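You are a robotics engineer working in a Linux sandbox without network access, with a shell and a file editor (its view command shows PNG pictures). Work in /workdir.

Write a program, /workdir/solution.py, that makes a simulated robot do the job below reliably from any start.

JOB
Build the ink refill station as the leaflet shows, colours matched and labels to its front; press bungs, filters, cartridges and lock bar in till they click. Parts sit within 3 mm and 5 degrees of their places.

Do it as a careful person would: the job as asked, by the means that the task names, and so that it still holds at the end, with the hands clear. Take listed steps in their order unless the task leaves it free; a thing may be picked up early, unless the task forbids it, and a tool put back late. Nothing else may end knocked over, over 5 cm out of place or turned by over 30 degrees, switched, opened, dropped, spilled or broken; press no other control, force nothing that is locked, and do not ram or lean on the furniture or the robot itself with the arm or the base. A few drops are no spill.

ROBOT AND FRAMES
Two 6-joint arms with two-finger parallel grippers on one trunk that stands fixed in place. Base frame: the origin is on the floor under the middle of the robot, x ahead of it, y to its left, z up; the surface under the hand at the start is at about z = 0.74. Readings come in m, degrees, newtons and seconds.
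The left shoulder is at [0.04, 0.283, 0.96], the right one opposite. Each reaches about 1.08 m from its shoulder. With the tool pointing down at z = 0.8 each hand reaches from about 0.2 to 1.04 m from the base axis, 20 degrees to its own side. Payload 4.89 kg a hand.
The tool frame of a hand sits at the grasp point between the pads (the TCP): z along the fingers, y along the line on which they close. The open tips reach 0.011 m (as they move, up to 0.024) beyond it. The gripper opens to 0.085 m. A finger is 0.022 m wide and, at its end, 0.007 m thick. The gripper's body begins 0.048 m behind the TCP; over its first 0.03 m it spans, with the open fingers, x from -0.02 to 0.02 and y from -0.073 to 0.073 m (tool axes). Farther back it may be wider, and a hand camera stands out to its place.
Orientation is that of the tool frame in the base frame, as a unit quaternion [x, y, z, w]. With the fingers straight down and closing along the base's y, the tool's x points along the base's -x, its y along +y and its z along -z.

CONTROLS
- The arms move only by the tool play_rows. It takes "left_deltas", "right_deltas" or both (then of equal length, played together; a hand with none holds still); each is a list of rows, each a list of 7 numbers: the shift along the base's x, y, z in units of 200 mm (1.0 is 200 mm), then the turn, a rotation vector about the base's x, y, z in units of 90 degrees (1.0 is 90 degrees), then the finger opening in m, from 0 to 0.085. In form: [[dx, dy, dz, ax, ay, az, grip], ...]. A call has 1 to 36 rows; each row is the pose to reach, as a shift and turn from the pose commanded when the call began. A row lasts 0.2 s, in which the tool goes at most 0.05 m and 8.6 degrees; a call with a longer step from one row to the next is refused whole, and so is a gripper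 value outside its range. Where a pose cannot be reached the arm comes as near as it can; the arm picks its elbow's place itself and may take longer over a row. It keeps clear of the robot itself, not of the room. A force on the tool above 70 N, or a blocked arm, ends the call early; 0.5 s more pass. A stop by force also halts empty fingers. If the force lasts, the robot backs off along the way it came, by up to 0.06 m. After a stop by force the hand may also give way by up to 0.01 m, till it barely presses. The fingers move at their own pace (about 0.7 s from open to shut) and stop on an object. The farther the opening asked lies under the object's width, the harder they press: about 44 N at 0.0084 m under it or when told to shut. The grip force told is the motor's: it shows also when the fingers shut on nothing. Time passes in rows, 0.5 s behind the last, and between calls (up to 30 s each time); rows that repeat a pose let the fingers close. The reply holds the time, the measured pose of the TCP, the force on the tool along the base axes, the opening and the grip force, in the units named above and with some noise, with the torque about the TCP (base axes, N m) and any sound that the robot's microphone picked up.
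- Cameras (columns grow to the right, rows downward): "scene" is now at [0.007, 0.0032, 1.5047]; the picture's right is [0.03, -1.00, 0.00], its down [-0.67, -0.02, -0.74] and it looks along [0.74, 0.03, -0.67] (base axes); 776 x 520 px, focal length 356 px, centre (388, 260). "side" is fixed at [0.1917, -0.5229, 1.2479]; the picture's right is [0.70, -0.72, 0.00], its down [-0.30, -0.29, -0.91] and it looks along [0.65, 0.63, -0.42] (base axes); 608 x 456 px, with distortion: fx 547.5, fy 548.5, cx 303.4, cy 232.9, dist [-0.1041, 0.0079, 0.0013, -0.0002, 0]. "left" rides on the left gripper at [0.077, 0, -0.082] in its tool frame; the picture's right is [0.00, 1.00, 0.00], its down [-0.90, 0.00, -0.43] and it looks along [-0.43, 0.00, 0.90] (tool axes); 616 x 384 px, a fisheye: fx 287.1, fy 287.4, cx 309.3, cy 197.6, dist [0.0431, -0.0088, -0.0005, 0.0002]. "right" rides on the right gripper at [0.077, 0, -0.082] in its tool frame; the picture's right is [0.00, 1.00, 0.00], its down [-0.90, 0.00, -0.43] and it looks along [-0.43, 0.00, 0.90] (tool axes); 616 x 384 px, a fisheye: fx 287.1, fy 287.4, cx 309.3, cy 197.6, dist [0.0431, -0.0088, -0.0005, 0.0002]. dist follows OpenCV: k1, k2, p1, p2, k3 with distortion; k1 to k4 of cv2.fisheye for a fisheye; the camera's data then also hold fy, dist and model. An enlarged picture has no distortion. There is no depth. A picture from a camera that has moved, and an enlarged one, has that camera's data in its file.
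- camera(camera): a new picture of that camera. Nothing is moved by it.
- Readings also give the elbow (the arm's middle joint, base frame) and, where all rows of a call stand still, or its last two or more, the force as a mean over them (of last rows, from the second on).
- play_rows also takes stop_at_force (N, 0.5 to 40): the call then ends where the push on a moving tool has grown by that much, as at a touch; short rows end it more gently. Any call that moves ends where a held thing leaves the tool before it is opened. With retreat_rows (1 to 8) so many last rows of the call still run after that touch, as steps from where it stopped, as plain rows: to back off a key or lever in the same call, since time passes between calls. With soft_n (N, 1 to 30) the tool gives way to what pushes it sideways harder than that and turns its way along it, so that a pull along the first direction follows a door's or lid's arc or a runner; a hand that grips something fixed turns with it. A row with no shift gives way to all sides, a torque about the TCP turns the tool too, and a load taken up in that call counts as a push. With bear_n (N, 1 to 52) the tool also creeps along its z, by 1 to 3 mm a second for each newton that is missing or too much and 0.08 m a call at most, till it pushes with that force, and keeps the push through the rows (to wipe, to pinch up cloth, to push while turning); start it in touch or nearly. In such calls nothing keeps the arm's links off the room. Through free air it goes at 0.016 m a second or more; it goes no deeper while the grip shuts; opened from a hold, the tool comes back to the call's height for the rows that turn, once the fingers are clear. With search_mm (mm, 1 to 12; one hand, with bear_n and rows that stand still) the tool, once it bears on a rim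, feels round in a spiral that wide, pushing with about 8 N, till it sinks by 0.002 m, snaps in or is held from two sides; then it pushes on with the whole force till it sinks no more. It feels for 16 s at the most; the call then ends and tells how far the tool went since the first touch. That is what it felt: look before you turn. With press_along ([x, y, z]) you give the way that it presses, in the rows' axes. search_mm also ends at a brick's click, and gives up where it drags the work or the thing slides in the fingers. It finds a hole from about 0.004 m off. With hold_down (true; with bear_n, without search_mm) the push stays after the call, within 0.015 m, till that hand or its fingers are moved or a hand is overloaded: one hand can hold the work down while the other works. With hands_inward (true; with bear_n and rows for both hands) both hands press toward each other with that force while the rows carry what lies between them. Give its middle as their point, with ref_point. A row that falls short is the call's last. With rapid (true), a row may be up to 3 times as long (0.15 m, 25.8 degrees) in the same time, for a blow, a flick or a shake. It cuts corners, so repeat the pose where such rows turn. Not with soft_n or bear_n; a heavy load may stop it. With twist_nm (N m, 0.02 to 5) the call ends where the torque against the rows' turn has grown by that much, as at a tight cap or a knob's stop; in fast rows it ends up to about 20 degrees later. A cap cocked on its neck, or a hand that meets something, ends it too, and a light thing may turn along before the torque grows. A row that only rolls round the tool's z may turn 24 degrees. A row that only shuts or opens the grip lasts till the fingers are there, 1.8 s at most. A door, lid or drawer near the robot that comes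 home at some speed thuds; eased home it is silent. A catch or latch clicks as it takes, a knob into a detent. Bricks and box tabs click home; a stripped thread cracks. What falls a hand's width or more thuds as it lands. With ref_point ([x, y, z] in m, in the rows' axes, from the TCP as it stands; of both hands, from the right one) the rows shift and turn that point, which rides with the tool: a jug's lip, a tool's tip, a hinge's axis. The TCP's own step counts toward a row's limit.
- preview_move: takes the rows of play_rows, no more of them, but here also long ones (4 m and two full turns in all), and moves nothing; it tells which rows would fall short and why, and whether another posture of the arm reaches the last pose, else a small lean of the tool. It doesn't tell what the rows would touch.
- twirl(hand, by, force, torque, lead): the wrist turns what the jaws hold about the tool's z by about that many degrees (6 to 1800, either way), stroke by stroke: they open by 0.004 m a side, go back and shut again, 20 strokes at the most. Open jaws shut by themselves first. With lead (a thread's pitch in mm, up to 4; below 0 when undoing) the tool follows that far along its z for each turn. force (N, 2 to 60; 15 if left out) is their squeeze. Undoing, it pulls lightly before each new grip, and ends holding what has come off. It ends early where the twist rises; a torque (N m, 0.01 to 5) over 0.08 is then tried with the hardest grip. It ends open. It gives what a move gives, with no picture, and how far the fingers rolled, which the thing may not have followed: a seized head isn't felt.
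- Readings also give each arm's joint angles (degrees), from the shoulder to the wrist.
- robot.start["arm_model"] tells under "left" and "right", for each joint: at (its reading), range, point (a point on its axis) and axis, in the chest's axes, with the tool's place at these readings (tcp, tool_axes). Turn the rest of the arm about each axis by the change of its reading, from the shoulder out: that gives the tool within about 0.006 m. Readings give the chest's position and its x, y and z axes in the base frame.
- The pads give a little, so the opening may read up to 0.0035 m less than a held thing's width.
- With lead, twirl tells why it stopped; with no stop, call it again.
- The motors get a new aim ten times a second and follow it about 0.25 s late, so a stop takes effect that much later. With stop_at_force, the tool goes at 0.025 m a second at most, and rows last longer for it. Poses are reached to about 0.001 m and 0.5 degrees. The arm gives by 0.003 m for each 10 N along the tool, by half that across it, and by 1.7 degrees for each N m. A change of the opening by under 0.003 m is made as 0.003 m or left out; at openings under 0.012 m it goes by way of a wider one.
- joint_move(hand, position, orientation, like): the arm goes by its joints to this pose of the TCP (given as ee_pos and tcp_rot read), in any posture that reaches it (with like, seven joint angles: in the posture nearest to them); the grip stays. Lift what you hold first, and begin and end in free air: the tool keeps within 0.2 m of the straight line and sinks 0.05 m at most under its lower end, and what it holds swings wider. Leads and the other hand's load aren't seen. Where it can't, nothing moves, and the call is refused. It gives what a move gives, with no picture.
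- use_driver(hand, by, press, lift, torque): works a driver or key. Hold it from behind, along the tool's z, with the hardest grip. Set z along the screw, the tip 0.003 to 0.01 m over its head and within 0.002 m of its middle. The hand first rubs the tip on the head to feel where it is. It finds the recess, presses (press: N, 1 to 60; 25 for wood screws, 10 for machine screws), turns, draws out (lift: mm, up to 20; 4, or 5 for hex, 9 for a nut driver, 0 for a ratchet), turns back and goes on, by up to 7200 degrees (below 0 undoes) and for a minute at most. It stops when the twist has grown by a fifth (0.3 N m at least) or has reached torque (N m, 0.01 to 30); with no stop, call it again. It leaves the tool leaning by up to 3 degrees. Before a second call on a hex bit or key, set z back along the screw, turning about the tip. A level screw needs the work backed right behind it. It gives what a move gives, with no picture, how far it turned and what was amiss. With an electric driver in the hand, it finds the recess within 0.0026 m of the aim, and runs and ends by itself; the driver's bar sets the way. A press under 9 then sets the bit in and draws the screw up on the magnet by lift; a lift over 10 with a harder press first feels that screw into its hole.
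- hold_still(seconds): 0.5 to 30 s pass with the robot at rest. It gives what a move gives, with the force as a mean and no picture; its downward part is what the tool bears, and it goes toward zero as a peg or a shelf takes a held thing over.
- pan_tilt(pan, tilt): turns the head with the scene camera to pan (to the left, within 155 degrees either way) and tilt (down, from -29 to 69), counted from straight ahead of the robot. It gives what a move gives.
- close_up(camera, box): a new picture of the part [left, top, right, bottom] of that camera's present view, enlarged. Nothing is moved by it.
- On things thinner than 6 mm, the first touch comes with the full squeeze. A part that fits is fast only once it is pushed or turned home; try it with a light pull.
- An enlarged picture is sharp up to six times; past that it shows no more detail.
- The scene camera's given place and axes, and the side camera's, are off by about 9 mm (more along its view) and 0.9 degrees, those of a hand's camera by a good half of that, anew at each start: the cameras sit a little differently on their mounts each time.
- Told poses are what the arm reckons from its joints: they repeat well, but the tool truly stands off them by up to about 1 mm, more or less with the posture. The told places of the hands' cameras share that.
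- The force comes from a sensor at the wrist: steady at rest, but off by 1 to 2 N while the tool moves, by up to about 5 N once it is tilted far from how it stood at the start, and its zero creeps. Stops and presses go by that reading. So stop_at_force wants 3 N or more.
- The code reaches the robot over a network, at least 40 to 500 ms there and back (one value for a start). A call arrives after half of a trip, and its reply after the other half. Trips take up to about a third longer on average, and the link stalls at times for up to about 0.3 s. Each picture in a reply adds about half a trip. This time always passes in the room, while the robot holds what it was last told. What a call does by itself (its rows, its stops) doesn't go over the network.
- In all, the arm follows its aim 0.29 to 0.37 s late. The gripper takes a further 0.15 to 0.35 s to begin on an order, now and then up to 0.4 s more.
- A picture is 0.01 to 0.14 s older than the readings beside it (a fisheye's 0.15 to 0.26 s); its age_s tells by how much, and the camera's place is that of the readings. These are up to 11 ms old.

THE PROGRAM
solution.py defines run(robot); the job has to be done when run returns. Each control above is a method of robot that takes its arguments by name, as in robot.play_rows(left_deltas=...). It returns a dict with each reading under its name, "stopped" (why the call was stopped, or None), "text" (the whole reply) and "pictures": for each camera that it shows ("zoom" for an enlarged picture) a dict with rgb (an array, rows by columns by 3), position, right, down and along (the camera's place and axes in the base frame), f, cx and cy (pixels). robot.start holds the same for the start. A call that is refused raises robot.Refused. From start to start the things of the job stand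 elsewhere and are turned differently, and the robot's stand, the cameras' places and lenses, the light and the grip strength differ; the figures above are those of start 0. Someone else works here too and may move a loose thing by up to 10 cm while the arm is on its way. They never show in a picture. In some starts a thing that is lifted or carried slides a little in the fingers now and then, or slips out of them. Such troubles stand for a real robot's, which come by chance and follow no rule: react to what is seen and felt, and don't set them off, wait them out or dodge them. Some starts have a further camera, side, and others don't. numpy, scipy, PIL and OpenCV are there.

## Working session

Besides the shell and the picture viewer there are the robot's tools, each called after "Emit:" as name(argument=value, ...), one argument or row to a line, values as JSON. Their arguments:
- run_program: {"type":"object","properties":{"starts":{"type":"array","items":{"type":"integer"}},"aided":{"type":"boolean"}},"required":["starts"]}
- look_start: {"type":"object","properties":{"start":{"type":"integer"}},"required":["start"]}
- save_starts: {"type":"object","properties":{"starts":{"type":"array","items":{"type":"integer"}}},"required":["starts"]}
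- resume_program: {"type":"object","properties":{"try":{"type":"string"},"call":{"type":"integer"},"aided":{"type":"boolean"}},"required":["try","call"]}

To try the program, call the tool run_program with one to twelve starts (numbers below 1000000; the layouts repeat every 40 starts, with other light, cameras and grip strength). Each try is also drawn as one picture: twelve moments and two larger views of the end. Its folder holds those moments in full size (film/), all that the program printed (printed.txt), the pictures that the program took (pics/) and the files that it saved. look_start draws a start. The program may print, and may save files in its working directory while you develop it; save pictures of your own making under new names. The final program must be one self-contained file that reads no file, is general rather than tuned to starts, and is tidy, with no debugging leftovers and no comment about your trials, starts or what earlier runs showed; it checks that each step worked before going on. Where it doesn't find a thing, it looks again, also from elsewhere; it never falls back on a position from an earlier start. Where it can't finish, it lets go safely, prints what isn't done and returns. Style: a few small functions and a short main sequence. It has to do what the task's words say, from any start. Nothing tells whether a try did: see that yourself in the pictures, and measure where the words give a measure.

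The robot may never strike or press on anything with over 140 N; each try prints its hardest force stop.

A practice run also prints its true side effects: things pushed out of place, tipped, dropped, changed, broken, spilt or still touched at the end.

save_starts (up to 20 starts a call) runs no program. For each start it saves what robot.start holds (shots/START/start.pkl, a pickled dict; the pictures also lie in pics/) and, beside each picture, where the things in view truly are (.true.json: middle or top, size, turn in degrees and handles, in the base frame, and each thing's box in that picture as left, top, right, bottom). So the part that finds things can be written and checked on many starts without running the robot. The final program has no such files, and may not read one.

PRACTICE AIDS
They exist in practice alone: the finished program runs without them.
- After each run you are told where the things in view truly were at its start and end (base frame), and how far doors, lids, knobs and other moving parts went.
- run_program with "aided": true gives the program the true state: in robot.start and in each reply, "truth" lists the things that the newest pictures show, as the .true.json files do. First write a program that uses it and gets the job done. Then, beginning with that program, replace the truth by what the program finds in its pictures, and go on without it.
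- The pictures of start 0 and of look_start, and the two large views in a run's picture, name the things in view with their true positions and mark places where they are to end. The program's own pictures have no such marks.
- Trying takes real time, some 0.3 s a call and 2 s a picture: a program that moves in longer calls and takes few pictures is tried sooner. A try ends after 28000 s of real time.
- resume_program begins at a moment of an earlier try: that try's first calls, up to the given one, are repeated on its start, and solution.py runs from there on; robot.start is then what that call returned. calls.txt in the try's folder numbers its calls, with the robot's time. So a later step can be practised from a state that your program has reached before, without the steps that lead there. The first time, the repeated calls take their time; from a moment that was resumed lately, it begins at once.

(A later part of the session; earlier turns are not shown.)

View /workdir/dev/m.png

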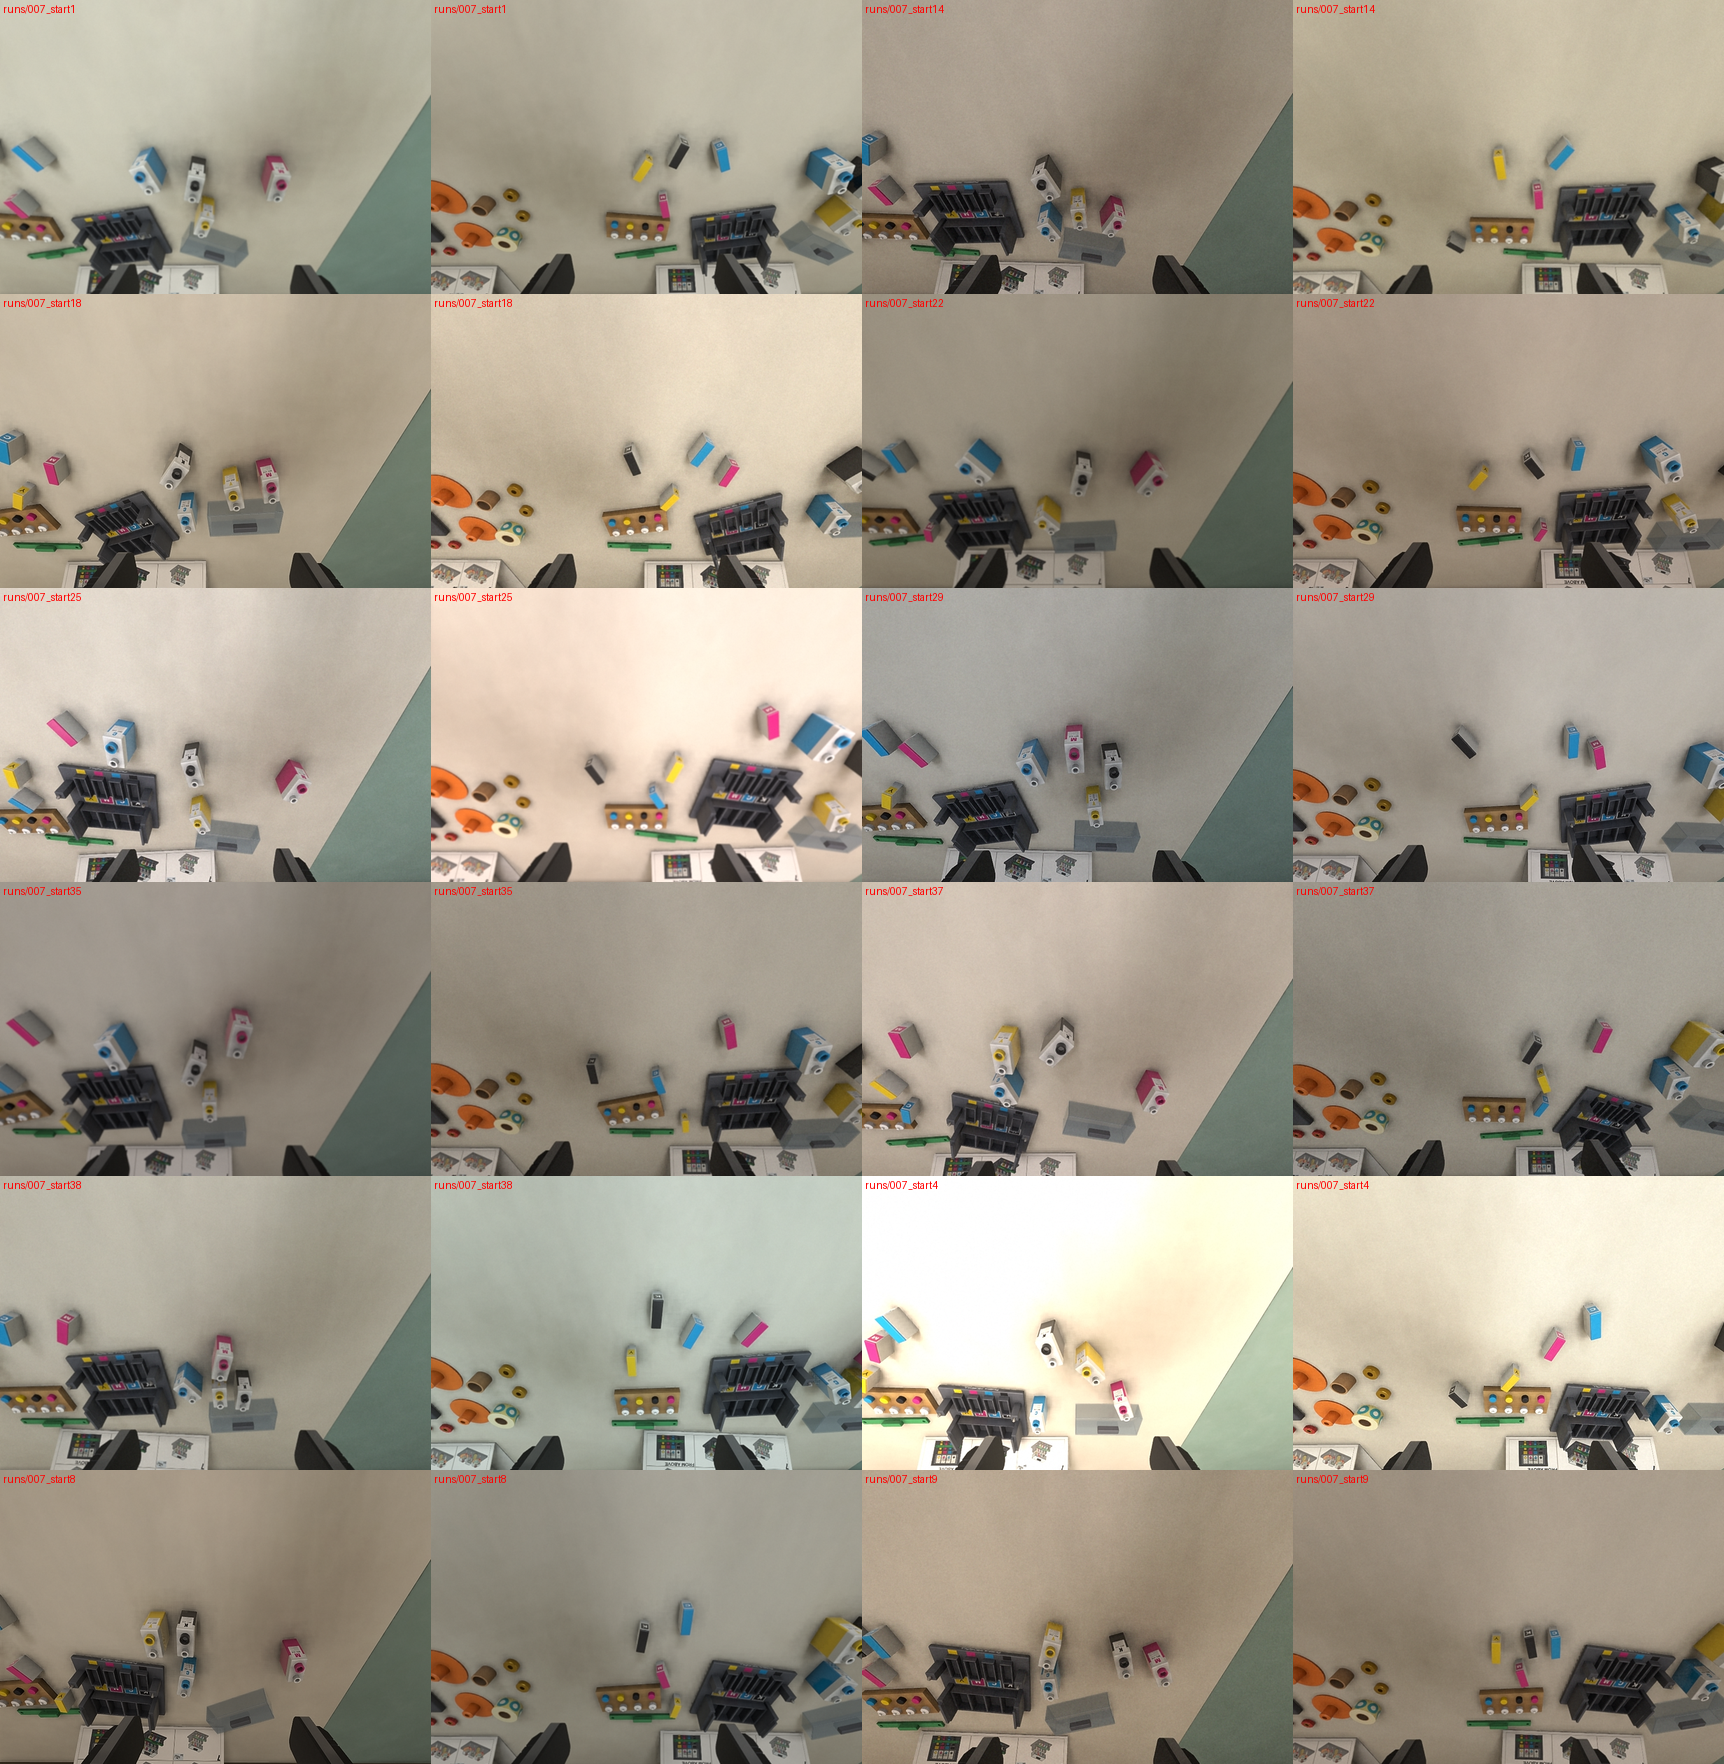

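```bash
cd /workdir; ls; ls dev runs; cat dev/basic.py; cat dev/eng.py
```

```text
dev
pics
runs
shots
solution.py
start0
dev:
X.json
all0.png
all1.png
ba0.py
basic.py
eng.py
m.png
model.py
mont.py
truth.py

runs:
003_start0
004_start0
005_start33
006_start33
007_start1
007_start14
007_start18
007_start22
007_start25
007_start29
007_start35
007_start37
007_start38
007_start4
007_start8
007_start9
import time, pickle, numpy as np
from scipy.spatial.transform import Rotation as Rot
DOWN = Rot.from_quat([0,1,0,0])
def ori(yaw, pitch=0): return Rot.from_euler('z',yaw,degrees=True)*Rot.from_euler('y',pitch,degrees=True)*DOWN
class B:
    def __init__(s, robot):
        s.robot=robot; s.r=robot.start; s.grip={h:min(0.085,robot.start[h+'_width']) if robot.start[h+'_grasp_force']<1 else 0 for h in('left','right')}; s.log=[]
    def pose(s,h): return np.array(s.r[h+'_ee_pos']), Rot.from_quat(s.r[h+'_tcp_rot'])
    def go(s,h,p=None,R=None,grip=None,hold=1,step=0.04,**kw):
        p0,R0=s.pose(h)
        if grip is not None: s.grip[h]=grip
        d=np.zeros(3) if p is None else np.array(p)-p0
        w=np.zeros(3) if R is None else (R*R0.inv()).as_rotvec(degrees=True)
        n=int(max(1,np.ceil(np.linalg.norm(d)/step),np.ceil(np.linalg.norm(w)/8)))
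        rows=[[*map(float,d*min(1,k/n)/0.2),*map(float,w*min(1,k/n)/90),s.grip[h]] for k in range(1,n+1+hold)]
        t=time.time()
        s.r=s.robot.play_rows(**{h+'_deltas':rows},**kw)
        p1,R1=s.pose(h)
        print('go',h,'t',s.r['t'],'real %.1f'%(time.time()-t),'pos',p1,'err',np.round((p1-p0-d)*1000,1), None if R is None else np.round((R1*R.inv()).as_rotvec(degrees=True),2),s.r['stopped'],'F',s.r[h+'_force'],'w',s.r[h+'_width'],s.r[h+'_grasp_force'],list(s.r['pictures']),s.r[h+'_joint angles'])
        return s.r
    def pic(s,h,box=None,tag=''):
        t=time.time()
        r=s.robot.camera(camera=h) if box is None else s.robot.close_up(camera=h,box=box)
        p=dict(list(r['pictures'].values())[0]); p['cam']=h; p['tag']=tag; p['box']=box
        if h in('left','right'): p['tcp']=s.r[h+'_ee_pos'];p['quat']=s.r[h+'_tcp_rot'];p['width']=s.r[h+'_width']
        p['truth']=r.get('truth')
        s.log.append(p); print('pic',len(s.log)-1,h,tag,box,'real %.1f'%(time.time()-t),p['rgb'].shape,p['f'],p['cx'],p['cy'],p['along'])
        return r
    def save(s): pickle.dump(s.log,open('log.pkl','wb'))
def stretch(h,p,R):
    sg=1 if h=='left' else -1
    z=R.apply([0,0,1]); w=np.array(p)-0.242*z-[0.06,0.42*sg,0.96]
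    az=np.arctan2(w[1],w[0])+sg*np.arcsin(0.134/np.hypot(*w[:2]))
    n=np.array([-np.sin(az),np.cos(az),0])
    a=np.cross(z,n); a/=np.linalg.norm(a)
    return np.linalg.norm(w+sg*0.134*n-0.1*a)
CAMP=np.array([0.077,0,-0.082]); c,s_=0.9023,0.4311
CAMR=np.array([[0,1,0],[-c,0,-s_],[-s_,0,c]])
def fish(v):
    r=np.hypot(v[0],v[1]);t=np.arctan2(r,v[2]);d=t*(1+.0431*t**2-.0088*t**4)
    return np.array([309.3,197.6])+287.2*d*v[:2]/max(r,1e-9)
def zoom(b,h,pt,rad,tag=''):
    p,R=b.pose(h); v=CAMR@(R.inv().apply(np.array(pt)-p)-CAMP)
    u=fish(v); k=max(50,287*np.arctan(rad/np.linalg.norm(v)))
    box=[int(max(0,u[0]-k)),int(max(0,u[1]-k)),int(min(616,u[0]+k)),int(min(384,u[1]+k))]
    return b.pic(h,box,tag)
def viewpose(pt,yaw,pitch,dist,ang=22):
    R=Rot.from_euler('y',-pitch,degrees=True)*ori(yaw)
    a=np.radians(ang)
    return np.array(pt)-R.apply(CAMP+dist*np.array([-np.sin(a),0,np.cos(a)])),R
def look(b,h,pt,yaw,pitch,dist,rad,tag,ang=22):
    p,R=viewpose(pt,yaw,pitch,dist,ang)
    st=stretch(h,p,R)
    print(tag,yaw,pitch,p.round(3),round(st,3))
    if b is None or st>0.812: return
    b.go(h,p,R,hold=2); zoom(b,h,pt,rad,tag)
import numpy as np, cv2
from scipy.spatial.transform import Rotation as Rot
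from scipy.optimize import least_squares
MM=.001
def unit(v): return v/(np.linalg.norm(v,axis=-1,keepdims=True)+1e-12)
def pose(x=0,y=0,z=0,yaw=0,turn=None):
    T=np.eye(4); T[:3,3]=x,y,z
    T[:3,:3]=Rot.from_rotvec([0,0,yaw] if turn is None else turn,degrees=True).as_matrix(); return T
def put(T,P): return P@T[:3,:3].T+T[:3,3]
inv=np.linalg.inv
class Solid:
    def __init__(s,ring,z0,z1,tone,bevel=0,used=True,frame=np.eye(4)):
        ring=np.array(ring,float)*MM;n=len(ring)
        lo,hi=np.c_[ring,np.full(n,z0*MM)],np.c_[ring,np.full(n,z1*MM)]
        side=np.cross(unit(np.roll(lo,-1,0)-lo),[0,0,1]);up=np.array([0,0,1.])
        s.tone=tone;s.corners=put(frame,np.r_[lo,hi]);R=frame[:3,:3]
        s.normals=np.r_[side,[up,-up]]@R.T
        s.offsets=(s.normals*put(frame,np.r_[lo,hi[:1],lo[:1]])).sum(1)
        nxt=lambda v:np.roll(v,-1,0);ups=np.tile(up,(n,1))
        a,b=np.r_[hi,lo,nxt(lo)],np.r_[nxt(hi),nxt(lo),nxt(hi)]
        length=np.linalg.norm(b-a,axis=1)
        count=np.where(length<.3*MM,0,np.clip(length/(2.37*MM),1,24)).astype(int)*used
        if z1-z0<.5: count[n:]=0
        k=np.repeat(np.arange(3*n),count);t=np.concatenate([(np.arange(c)+1)/(c+1) for c in count])[:,None]
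        s.edges=np.c_[put(frame,a[k]+t*(b-a)[k]),unit(b-a)[k]@R.T,np.r_[side,side,side][k]@R.T,np.r_[ups,-ups,nxt(side)][k]@R.T,np.full(len(k),bevel*MM),(k<2*n)|(n==4)]
    def depth(s,eye,rays,grow=0):
        gap=s.offsets+grow-s.normals@eye; rate=rays@s.normals.T+1e-12
        t=gap/rate; near=np.where(rate<0,t,0).max(1)
        return np.where(near<np.where(rate>0,t,9).min(1),near,9)
def box(x0,x1,y0,y1,z0,z1,*a,**k): return Solid([(x0,y0),(x1,y0),(x1,y1),(x0,y1)],z0,z1,*a,**k)
def cbox(x,y,dx,dy,z0,z1,*a,**k): return box(x-dx/2,x+dx/2,y-dy/2,y+dy/2,z0,z1,*a,**k)
def cyl(x,y,r,z0,z1,*a,**k):
    t=np.arange(24)*np.pi/12; r*=1.004
    return Solid(np.c_[x+r*np.cos(t),y+r*np.sin(t)],z0,z1,*a,**k)
class View:
    def __init__(s,p):
        s.p=p;s.told=np.eye(4);s.told[:3,:3]=Rot.from_matrix(np.c_[p['right'],p['down'],p['along']]).as_matrix();s.told[:3,3]=p['position']
        s.f=p['f'];s.c=np.array([p['cx'],p['cy']])-.5
        s.img=cv2.GaussianBlur(p['rgb'].astype(np.float32),(0,0),1.0)
    def pix(s,v): return v[:,:2]/v[:,2:]*s.f+s.c
MOUNT=pose(.0769,0,-.0822);a_=np.radians(25.48)
MOUNT[:3,:3]=np.c_[[0,1,0],[-np.cos(a_),0,-np.sin(a_)],[-np.sin(a_),0,np.cos(a_)]]
def contour(E,eye):
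    P,T,A,B,r,sharp=E[:,:3],E[:,3:6],E[:,6:9],E[:,9:12],E[:,12:13],E[:,13]>0
    ray=eye-P;fa=(ray*A).sum(1)>0;fb=(ray*B).sum(1)>0
    m=unit(np.cross(T,ray));m*=np.sign((m*(A+B)).sum(1))[:,None]
    rim=fa!=fb
    m=np.where(rim[:,None],m,unit(A+B))
    return P+r*sharp[:,None]*(m-A-B),T,rim|(fa&fb&sharp),rim
TONES=dict(table=(180,172,155),dark=(70,70,73),black=(40,40,40),cyan=(40,125,170),magenta=(175,40,100),yellow=(195,160,30),white=(185,180,172),grey=(140,138,130),green=(50,125,70),wood=(155,110,60),clear=(135,140,138),pad=(100,96,92),pin=(140,135,130),finger=(38,36,34))
def find(view,u,n,reach,want):
    k=np.arange(-reach-2,reach+3,dtype=np.float32);t=n[:,::-1]*[1,-1]
    prof=0
    for o in(-2,0,2):
        q=(u[:,None]+o*t[:,None]+k[None,:,None]*n[:,None]).astype(np.float32)
        prof=prof+cv2.remap(view.img,q[...,0],q[...,1],cv2.INTER_LINEAR,borderMode=cv2.BORDER_REPLICATE)/3
    d=(prof[:,2:]-prof[:,:-2])/2
    g=np.where(np.linalg.norm(want,axis=1)[:,None]>40,(d*unit(want)[:,None]).sum(2),np.linalg.norm(d,axis=2))
    mid=g[:,1:-1];peak=(mid>=g[:,:-2])&(mid>g[:,2:])&(mid>0)
    sc=np.where(peak,mid,0)*np.exp(-.5*(k[2:-2]/(.6*reach))**2)
    i=sc.argmax(1);a=np.arange(len(u));l,c,r=g[a,i],g[a,i+1],g[a,i+2]
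    off=k[i+2]+np.clip(.5*(l-r)/np.minimum(l-2*c+r,-1e-6),-.5,.5)
    return u+off[:,None]*n,np.where(peak[a,i],c,0)
def match(view,C,solids,reach,hiders=()):
    eye=inv(C)[:3,3];E=np.concatenate([s.edges for s in solids])
    own=np.repeat(np.arange(len(solids)),[len(s.edges) for s in solids])
    P,T,ok,rim=contour(E,eye)
    v=put(C,P);ok&=v[:,2]>.02;u=view.pix(v);h,w=view.img.shape[:2]
    ok&=((u>6)&(u<[w-6,h-6])).all(1)
    for s in solids: ok[ok]&=s.depth(eye,E[ok,:3]-eye,-.15*MM)>1
    for H,ss,g in hiders:
        e=inv(H)[:3,3]
        for s in ss: ok[ok]&=s.depth(e,put(inv(H),v[ok])-e,g)>1
    if not ok.any(): return ok,np.zeros((0,2)),np.zeros((0,2)),np.zeros(0),np.zeros(0,bool)
    ray=P[ok]-eye;m=unit(np.cross(T[ok],ray))
    n=unit(view.pix(put(C,P[ok]+T[ok]*MM))-u[ok])[:,::-1]*[1,-1]
    n*=np.sign(((view.pix(put(C,P[ok]+m*MM))-u[ok])*n).sum(1))[:,None]
    tones=np.array([TONES['table']]+[TONES[s.tone] for s in solids])
    A,B=(tones[np.argmin([np.full(len(ray),8.)]+[s.depth(eye,ray+k*m*.9*MM) for s in solids],0)] for k in(-1,1))
    q,g=find(view,u[ok],n,reach,B-A)
    return ok,q,n,g,(A!=B).any(1)
def draw(img,u,col,sc=1):
    for p in u: cv2.circle(img,tuple(int(round(a)) for a in ((p+.5)*sc-.5)*8),8,col,-1,cv2.LINE_AA,3)
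```

```bash
cd /workdir; cat dev/model.py; cat dev/X.json; cat dev/truth.py; cat dev/mont.py; cat solution.py
```

```text
import pickle,sys,json,os
sys.path.insert(0,'dev')
from eng import *
from mont import mont
np.set_printoptions(suppress=True,precision=2,linewidth=200)
L=pickle.load(open('runs/005_start33/log.pkl','rb'));V=[View(p) for p in L]
D=dict(pz=14.1,pl=164.1,pw=190.1,pitch=34.5,tx=-76,tl=10.1,tw=16.1,lx=-9,ll=26.1,lw=30.1,il=23,iw=27,cx=-46,cl=49,cw=21,cz=29,ox=-46,oy=82,os=15,oz=56.5,pr=2.8,pinz=64,
 wx=40,wl=65,wy=76,ww=9,wz=68.5,gx=40,gl=60.1,gy=73.5,gw=4.1,gz=78,kx=41,kl=57,kz=37,
 tL=52.1,tW=28.1,tcap=58.5,ttop=71,n1=-13,n2=13,r1=7.5,r2=5.5,nz=79.1,
 hl=65,hw=156.1,hz=50.1,hhl=12.1,hhw=50.1,hhz=64.3,hhx=0,
 cL=44.1,cW=16.1,ccap=39,cZ=42.1,
 yl=72.1,yw=150.1,yz=18.1,bx=-18,br=8,bz=28,fx=18,fr=9,fz=27,fr2=2.7,fz2=32,bp=36,
 bl=14.1,bw=176.1,bt=7,bhl=10.1,bhw=48.1,bhz=19.3,hy=81,hr=3,
 px=11,pt=6.35,ps=1.2,plen=37.5,z85=11,z50=20.5,z20=24,z0=24.5,py=0.3)
G={}
INK=['black','cyan','magenta','yellow']
def base(d):
    S=[cbox(0,0,d['pl'],d['pw'],0,d['pz'],'dark',2)]
    for k,c in enumerate(INK):
        y=(1.5-k)*d['pitch'];z=d['pz']
        S+=[cbox(d['tx'],y,d['tl'],d['tw'],z,z+.1,c),cbox(d['lx'],y,d['ll'],d['lw'],z,z+.1,'white'),cbox(d['lx'],y,d['il'],d['iw'],z,z+.12,c),cbox(d['cx'],y,d['cl'],d['cw'],z,d['cz'],'dark')]
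    for s in(1,-1):
        S+=[cbox(d['ox'],s*d['oy'],d['os'],d['os'],z,d['oz'],'dark',1),cyl(d['ox'],s*d['oy'],d['pr'],d['oz'],d['pinz'],'pin',1),
            cbox(d['wx'],s*d['wy'],d['wl'],d['ww'],z,d['wz'],'dark',1),cbox(d['gx'],s*d['gy'],d['gl'],d['gw'],d['wz'],d['gz'],'dark',1)]
    return S+[cbox(d['kx'],0,d['kl'],142,z,d['kz'],'dark')]
def tank(d): return [cbox(0,0,d['tL'],d['tW'],0,d['tcap'],'cyan',0),cbox(0,0,d['tL'],d['tW'],d['tcap'],d['ttop'],'white',1.5),cyl(d['n1'],0,d['r1'],d['ttop'],d['nz'],'cyan'),cyl(d['n2'],0,d['r2'],d['ttop'],d['nz'],'white')]
def hood(d): return [cbox(0,0,d['hl'],d['hw'],0,d['hz'],'clear',.5),cbox(d['hhx'],0,d['hhl'],d['hhw'],d['hz'],d['hhz'],'dark',1.5)]
def cart(d): return [cbox(0,0,d['cL'],d['cW'],0,d['ccap'],'grey',.5),cbox(0,0,d['cL'],d['cW'],d['ccap'],d['cZ'],'magenta',.8)]
def tray(d):
    S=[cbox(0,0,d['yl'],d['yw'],0,d['yz'],'wood')]
    for k,c in enumerate(['magenta','black','yellow','cyan']):
        y=(1.5-k)*d['bp'];S+=[cyl(d['bx'],y,d['br'],d['yz'],d['bz'],c,1),cyl(d['fx'],y,d['fr'],d['yz'],d['fz'],'white',1),cyl(d['fx'],y,d['fr2'],d['fz'],d['fz2'],'white')]
    return S
def bar(d): return [cbox(0,0,d['bl'],d['bw'],0,d['bt'],'green'),cbox(0,0,d['bhl'],d['bhw'],d['bt'],d['bhz'],'green',1.5)]+[cyl(0,s*d['hy'],d['hr'],d['bt'],d['bt']+.05,'black') for s in(1,-1)]
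def pads(d,w):
    z=np.interp(w,[0,20.3,50.4,85.1],[d['z0'],d['z20'],d['z50'],d['z85']])
    return [b for s in(1,-1) for b in(cbox(0,s*(w/2+d['py']+d['ps']+d['pt']/2),2*d['px']+.01,d['pt'],z-d['plen'],z,'pad'),cbox(0,s*(w/2+d['py']+d['ps']/2),2*d['px']+.01,d['ps'],z-d['plen'],z,'finger'),
      cbox(0,s*(w/2+11),14,9,z-38,z-6,'finger',used=False),cbox(-2,s*(w/2+14),26,22,z-60,z-39,'finger',used=False))]
def fingers(w):
    z=np.interp(w,[0,50,85],[24.5,20.5,11])
    return [b for s in(1,-1) for b in(cbox(0,s*(w/2+7),22,14,z-38,z,'x'),cbox(0,s*(w/2+15),40,36,z-90,z-37,'x'))]
SH=dict(base=base,tank=tank,hood=hood,cart=cart,tray=tray,bar=bar)
X=dict(D)
for n,p in dict(base=(853,50,-17),tank=(765,223,-36),hood=(1024,297,-7),cart=(814,-93,-4),tray=(920,-194,-4),bar=(995,-131,-4)).items():
    for k,v in zip('xya',p): X[n+'_'+k]=v
for h,d in dict(left=[-4.36,-3.06,-5.36,-.6,-.23,-.06],right=[0]*6).items():
    for k in range(6): X[h+str(k)]=d[k]
    X[h+'f']=0
X['table']=740
for h in('left','right'):
    for k in 'xyzabc': X[h+'o'+k]=0
for i in range(len(L)):
    for k in 'xyz': X[f'v{i}{k}']=0
if os.path.exists('dev/X.json'): X.update(json.load(open('dev/X.json')))
def setup(X,i,cache):
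    p=L[i];h=p['cam'];n=p['tag'];d=[X[h+str(k)] for k in range(6)];fix=pose(*np.array(d[:3])*MM,turn=d[3:])
    if n=='finger': return inv(MOUNT@fix),pads(X,p['width']*1000),[]
    if n not in cache: cache[n]=SH[n](X)
    return inv(pose(*[X[f'v{i}{k}']*MM*.1 for k in 'xyz'])@pose(.85,0,.77)@pose(*[X[h+'o'+k]*MM for k in 'xyz'],turn=[X[h+'o'+k]*.1 for k in 'abc'])@pose(-.85,0,-.77)@V[i].told@fix)@pose(X[n+'_x']*MM,X[n+'_y']*MM,X['table']*MM,X[n+'_a']),cache[n],[(inv(MOUNT@fix),fingers(85),.002)]
def solve(idx,free,reaches,sig=3):
    X0=dict(X)
    for reach in reaches:
        c0={};M={}
        for i in idx:
            C,S,H=setup(X,i,c0);M[i]=match(V[i],C,S,reach,H)
        def res(Y,c):
            out=[]
            for i in idx:
                C,S,H=setup(Y,i,c);ok,q,n,g,rim=M[i];E=np.concatenate([s.edges for s in S])
                if len(E)!=len(ok): return None
                P=contour(E[ok],inv(C)[:3,3])[0];v=put(C,P);v[:,:2]*=1+Y[L[i]['cam']+'f']*.001
                out.append(((V[i].pix(v)-q)*n).sum(1))
            return np.concatenate(out)
        r=res(X,c0);g=np.concatenate([np.clip(M[i][3]/12,0,1)**2*np.where(M[i][4],1,.2 if reach<5 else 0)*(np.where(M[i][4],3,15) if L[i]['tag']=='finger' else 1) for i in idx])
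        J=[]
        for k in free:
            for e in(.002,-.002):
                r1=res({**X,k:X[k]+e},{} if k in D else c0)
                if r1 is not None: break
            J.append((r1-r)/e)
        J=np.array(J).T;dx=np.zeros(len(free));x=np.array([X[k]-X0[k] for k in free])
        for it in range(8):
            w=g/(1+((r+J@dx)/(reach/5))**2)**2
            H=J.T@(J*w[:,None])+np.eye(len(free))/sig**2*10
            dx=-np.linalg.solve(H,J.T@(w*r)+x/sig**2*10)
        for k,v in zip(free,dx): X[k]+=v
    e=r+J@dx
    print('med',np.median(np.abs(e[g>.5])).round(2),{k:round(float(X[k]),2) for k in free if k[0]!='v'})
def show(idx,cols=3,sc=1):
    ims=[]
    for i in idx:
        C,S,H=setup(X,i,{});ok,q,n,g,rim=match(V[i],C,S,3,H);E=np.concatenate([s.edges for s in S])
        im=cv2.resize(L[i]['rgb'],None,fx=sc,fy=sc);draw(im,V[i].pix(put(C,contour(E[ok],inv(C)[:3,3])[0])),(255,0,0),sc);ims.append(im)
    mont(ims,'dev/m.png',cols,idx)
def save(): json.dump({k:float(v) for k,v in X.items()},open('dev/X.json','w'))
tag=lambda *n:[i for i,p in enumerate(L) if p['tag'] in n]
cams=[h+str(k) for h in('left','right') for k in range(6)]
P=lambda *n:[a+'_'+k for a in n for k in 'xya']
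K=list(D);rng=lambda a,b:K[K.index(a):K.index(b)+1]

vw=lambda idx:[f'v{i}{k}' for i in idx for k in 'xyz']
{"pz": 13.700275221420464, "pl": 164.0, "pw": 190.0, "pitch": 34.146978476934855, "tx": -75.74220944860078, "tl": 9.325899886520226, "tw": 16.30264547167343, "lx": -4.471210589560562, "ll": 23.707434019243838, "lw": 29.547452861079556, "il": 19.765961151785703, "iw": 25.836417580137805, "cx": -44.82624145376073, "cl": 52.42266065386605, "cw": 22.918965019984324, "cz": 27.241343245948265, "ox": -44.06193945480113, "oy": 80.36455291271349, "os": 15.972163199635574, "oz": 56.069925552225854, "pr": 2.230678839069205, "pinz": 65.34888967744055, "wx": 40.14573798060659, "wl": 67.92701208229931, "wy": 75.03058071965877, "ww": 10.502810952104314, "wz": 67.63735452999168, "gx": 40.168732167696824, "gl": 58.20979977334033, "gy": 72.26546276687978, "gw": 5.027650077383939, "gz": 77.57104121860503, "kx": 41.03671693447546, "kl": 56.27928668927343, "kz": 37.306851405336616, "tL": 51.90377484409277, "tW": 26.2688271287184, "tcap": 51.83380996019845, "ttop": 70.34806899056389, "n1": -12.059494579898063, "n2": 14.208562306331418, "r1": 7.871445919392559, "r2": 6.353180327418352, "nz": 78.85253798892204, "hl": 66.01953321420382, "hw": 156.843703471238, "hz": 48.72036762989195, "hhl": 13.418271400226347, "hhw": 49.93138827571004, "hhz": 63.64075229470219, "hhx": 0.48953492874019994, "cL": 43.64849047055234, "cW": 16.20017480903776, "ccap": 39.02776861716083, "cZ": 41.47940847811239, "yl": 70.89448438021469, "yw": 151.0258740510494, "yz": 16.367500402640662, "bx": -18.110573297221844, "br": 7.968160990164242, "bz": 27.616298877683775, "fx": 18.029754560007692, "fr": 9.050443109345599, "fz": 26.222450673198043, "fr2": 2.43182739361467, "fz2": 31.95707690142637, "bp": 36.11471357699251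, "bl": 18.005751486597497, "bw": 178.22490653895966, "bt": 7.341373602565123, "bhl": 12.27742664514303, "bhw": 49.82646874432317, "bhz": 20.273859197705022, "hy": 80.26429662026264, "hr": 3.502505870174266, "px": 11.0, "pt": 5.053125361023584, "ps": 1.5430071326520638, "plen": 37.17985895268066, "z85": 9.158887924512593, "z50": 19.472200173993905, "z20": 22.722035664192184, "z0": 19.58865620777856, "py": 0.05279597172371442, "base_x": 851.9443963623182, "base_y": 49.64916388728379, "base_a": -16.56067688236483, "tank_x": 764.0569979551117, "tank_y": 222.76655257226884, "tank_a": -35.66031447570262, "hood_x": 1023.3429482824562, "hood_y": 296.16691692458716, "hood_a": -6.879039904202156, "cart_x": 813.7272879730111, "cart_y": -94.16823810655555, "cart_a": -3.48382318871162, "tray_x": 918.782495022494, "tray_y": -194.49755971745128, "tray_a": -3.7832340149651458, "bar_x": 993.4844860670413, "bar_y": -134.02571044944347, "bar_a": -4.020184744068677, "left0": -3.983562011779019, "left1": -4.251375003954491, "left2": -3.164991831720117, "left3": -0.7131302260812542, "left4": -0.24721908720222532, "left5": -0.32007724696658474, "leftf": 0.0, "right0": -0.7424661725508248, "right1": -0.9410694165375721, "right2": -5.75749468169175, "right3": 0.15191648568222216, "right4": -0.4616301999295307, "right5": 0.693909461551317, "rightf": 0.0, "table": 740.8752450176617, "leftox": 0.0, "leftoy": 0.0, "leftoz": 0.0, "leftoa": 0.0, "leftob": 0.0, "leftoc": 0.0, "rightox": -0.9822792795095555, "rightoy": -0.7937203979324157, "rightoz": -1.5236021566732578, "rightoa": 0.0, "rightob": 0.0, "rightoc": 0.0, "v0x": 0.0, "v0y": 0.0, "v0z": 0.0, "v1x": 0.0, "v1y": 0.0, "v1z": 0.0, "v2x": 0.0, "v2y": 0.0, "v2z": 0.0, "v3x": 0.0, "v3y": 0.0, "v3z": 0.0, "v4x": 0.0, "v4y": 0.0, "v4z": 0.0, "v5x":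 0.0, "v5y": 0.0, "v5z": 0.0, "v6x": 0.0, "v6y": 0.0, "v6z": 0.0, "v7x": 0.0, "v7y": 0.0, "v7z": 0.0, "v8x": 0.0, "v8y": 0.0, "v8z": 0.0, "v9x": 0.0, "v9y": 0.0, "v9z": 0.0, "v10x": 0.0, "v10y": 0.0, "v10z": 0.0, "v11x": 0.0, "v11y": 0.0, "v11z": 0.0, "v12x": 0.0, "v12y": 0.0, "v12z": 0.0, "v13x": 0.0, "v13y": 0.0, "v13z": 0.0, "v14x": 0.0, "v14y": 0.0, "v14z": 0.0, "v15x": 0.0, "v15y": 0.0, "v15z": 0.0, "v16x": 0.0, "v16y": 0.0, "v16z": 0.0, "v17x": 0.0, "v17y": 0.0, "v17z": 0.0, "v18x": 0.0, "v18y": 0.0, "v18z": 0.0, "v19x": 0.0, "v19y": 0.0, "v19z": 0.0, "v20x": 0.0, "v20y": 0.0, "v20z": 0.0, "v21x": 0.0, "v21y": 0.0, "v21z": 0.0, "v22x": 0.0, "v22y": 0.0, "v22z": 0.0, "v23x": 0.0, "v23y": 0.0, "v23z": 0.0, "v24x": 0.0, "v24y": 0.0, "v24z": 0.0, "v25x": 0.0, "v25y": 0.0, "v25z": 0.0, "v26x": 0.0, "v26y": 0.0, "v26z": 0.0, "v27x": 0.0, "v27y": 0.0, "v27z": 0.0, "v28x": 0.0, "v28y": 0.0, "v28z": 0.0, "v29x": 0.0, "v29y": 0.0, "v29z": 0.0, "v30x": 0.0, "v30y": 0.0, "v30z": 0.0, "v31x": 0.0, "v31y": 0.0, "v31z": 0.0, "v32x": 0.0, "v32y": 0.0, "v32z": 0.0, "v33x": 0.0, "v33y": 0.0, "v33z": 0.0, "v34x": 0.0, "v34y": 0.0, "v34z": 0.0, "v35x": 0.0, "v35y": 0.0, "v35z": 0.0, "v36x": 0.0, "v36y": 0.0, "v36z": 0.0, "v37x": 0.0, "v37y": 0.0, "v37z": 0.0, "v38x": 0.0, "v38y": 0.0, "v38z": 0.0, "v39x": 0.0, "v39y": 0.0, "v39z": 0.0, "v40x": 0.0, "v40y": 0.0, "v40z": 0.0, "v41x": 0.0, "v41y": 0.0, "v41z": 0.0, "v42x": 0.0, "v42y": 0.0, "v42z": 0.0}import json,glob
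def truth(s):
    T={}
    for f in glob.glob(f'/workdir/shots/{s%40}/pics/*.true.json'):
        for t in json.load(open(f))['things']:
            T[(t['name'],tuple(t['centre']))]=t
    return list(T.values())
def tr(s,name): return [t for t in truth(s) if name in t['name']][0]
import sys,pickle,numpy as np
from PIL import Image,ImageDraw
def mont(ims,out,cols=3,labels=None,scale=1):
    ims=[Image.fromarray(i) if isinstance(i,np.ndarray) else i for i in ims]
    if scale!=1: ims=[i.resize((int(i.width*scale),int(i.height*scale)),Image.LANCZOS) for i in ims]
    w=max(i.width for i in ims);h=max(i.height for i in ims)
    M=Image.new('RGB',(w*min(cols,len(ims)),h*((len(ims)+cols-1)//cols)))
    for k,i in enumerate(ims):
        M.paste(i,(k%cols*w,k//cols*h))
        if labels is not None: ImageDraw.Draw(M).text((k%cols*w+3,k//cols*h+3),str(labels[k]),fill=(255,0,0))
    M.save(out)
if __name__=='__main__':
    L=pickle.load(open(sys.argv[1]+'/log.pkl','rb'))
    idx=[int(a) for a in sys.argv[3:]]
    mont([L[i]['rgb'] for i in idx],'/workdir/dev/m.png',int(sys.argv[2]),idx)
import time, pickle, numpy as np
from scipy.spatial.transform import Rotation as Rot
DOWN = Rot.from_quat([0,1,0,0])
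def ori(yaw, pitch=0): return Rot.from_euler('z',yaw,degrees=True)*Rot.from_euler('y',pitch,degrees=True)*DOWN
class B:
    def __init__(s, robot):
        s.robot=robot; s.r=robot.start; s.grip={h:min(0.085,robot.start[h+'_width']) if robot.start[h+'_grasp_force']<1 else 0 for h in('left','right')}; s.log=[]
    def pose(s,h): return np.array(s.r[h+'_ee_pos']), Rot.from_quat(s.r[h+'_tcp_rot'])
    def go(s,h,p=None,R=None,grip=None,hold=1,step=0.04,**kw):
        p0,R0=s.pose(h)
        if grip is not None: s.grip[h]=grip
        d=np.zeros(3) if p is None else np.array(p)-p0
        w=np.zeros(3) if R is None else (R*R0.inv()).as_rotvec(degrees=True)
        n=int(max(1,np.ceil(np.linalg.norm(d)/step),np.ceil(np.linalg.norm(w)/8)))
        rows=[[*map(float,d*min(1,k/n)/0.2),*map(float,w*min(1,k/n)/90),s.grip[h]] for k in range(1,n+1+hold)]
        t=time.time()
        s.r=s.robot.play_rows(**{h+'_deltas':rows},**kw)
        p1,R1=s.pose(h)
        print('go',h,'t',s.r['t'],'real %.1f'%(time.time()-t),'pos',p1,'err',np.round((p1-p0-d)*1000,1), None if R is None else np.round((R1*R.inv()).as_rotvec(degrees=True),2),s.r['stopped'],'F',s.r[h+'_force'],'w',s.r[h+'_width'],s.r[h+'_grasp_force'],list(s.r['pictures']),s.r[h+'_joint angles'])
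        return s.r
    def pic(s,h,box=None,tag=''):
        t=time.time()
        r=s.robot.camera(camera=h) if box is None else s.robot.close_up(camera=h,box=box)
        p=dict(list(r['pictures'].values())[0]); p['cam']=h; p['tag']=tag; p['box']=box
        if h in('left','right'): p['tcp']=s.r[h+'_ee_pos'];p['quat']=s.r[h+'_tcp_rot'];p['width']=s.r[h+'_width']
        p['truth']=r.get('truth')
        s.log.append(p); print('pic',len(s.log)-1,h,tag,box,'real %.1f'%(time.time()-t),p['rgb'].shape,p['f'],p['cx'],p['cy'],p['along'])
        return r
    def save(s): pickle.dump(s.log,open('log.pkl','wb'))
def stretch(h,p,R):
    sg=1 if h=='left' else -1
    z=R.apply([0,0,1]); w=np.array(p)-0.242*z-[0.06,0.42*sg,0.96]
    az=np.arctan2(w[1],w[0])+sg*np.arcsin(0.134/np.hypot(*w[:2]))
    n=np.array([-np.sin(az),np.cos(az),0])
    a=np.cross(z,n); a/=np.linalg.norm(a)
    return np.linalg.norm(w+sg*0.134*n-0.1*a)
CAMP=np.array([0.077,0,-0.082]); c,s_=0.9023,0.4311
CAMR=np.array([[0,1,0],[-c,0,-s_],[-s_,0,c]])
def fish(v):
    r=np.hypot(v[0],v[1]);t=np.arctan2(r,v[2]);d=t*(1+.0431*t**2-.0088*t**4)
    return np.array([309.3,197.6])+287.2*d*v[:2]/max(r,1e-9)
def zoom(b,h,pt,rad,tag=''):
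    p,R=b.pose(h); v=CAMR@(R.inv().apply(np.array(pt)-p)-CAMP)
    u=fish(v); k=max(50,287*np.arctan(rad/np.linalg.norm(v)))
    box=[int(max(0,u[0]-k)),int(max(0,u[1]-k)),int(min(616,u[0]+k)),int(min(384,u[1]+k))]
    return b.pic(h,box,tag)
def viewpose(pt,yaw,pitch,dist,ang=22):
    R=Rot.from_euler('y',-pitch,degrees=True)*ori(yaw)
    a=np.radians(ang)
    return np.array(pt)-R.apply(CAMP+dist*np.array([-np.sin(a),0,np.cos(a)])),R
def look(b,h,pt,yaw,pitch,dist,rad,tag,ang=22):
    p,R=viewpose(pt,yaw,pitch,dist,ang)
    st=stretch(h,p,R)
    print(tag,yaw,pitch,p.round(3),round(st,3))
    if b is None or st>0.812: return
    b.go(h,p,R,hold=2); zoom(b,h,pt,rad,tag)
print=lambda *a,**k:None
def run(robot):
    b=B(robot)
    for h,y in(('left',.27),('right',-.17)):
        b.go(h,[.66,y,1.04],ori(0,-18),grip=.085,hold=2)
    for h in('left','right'):
        b.pic(h,[160,200,460,384],'finger');b.pic(h,[100,0,520,260],'survey')
    b.save()
```

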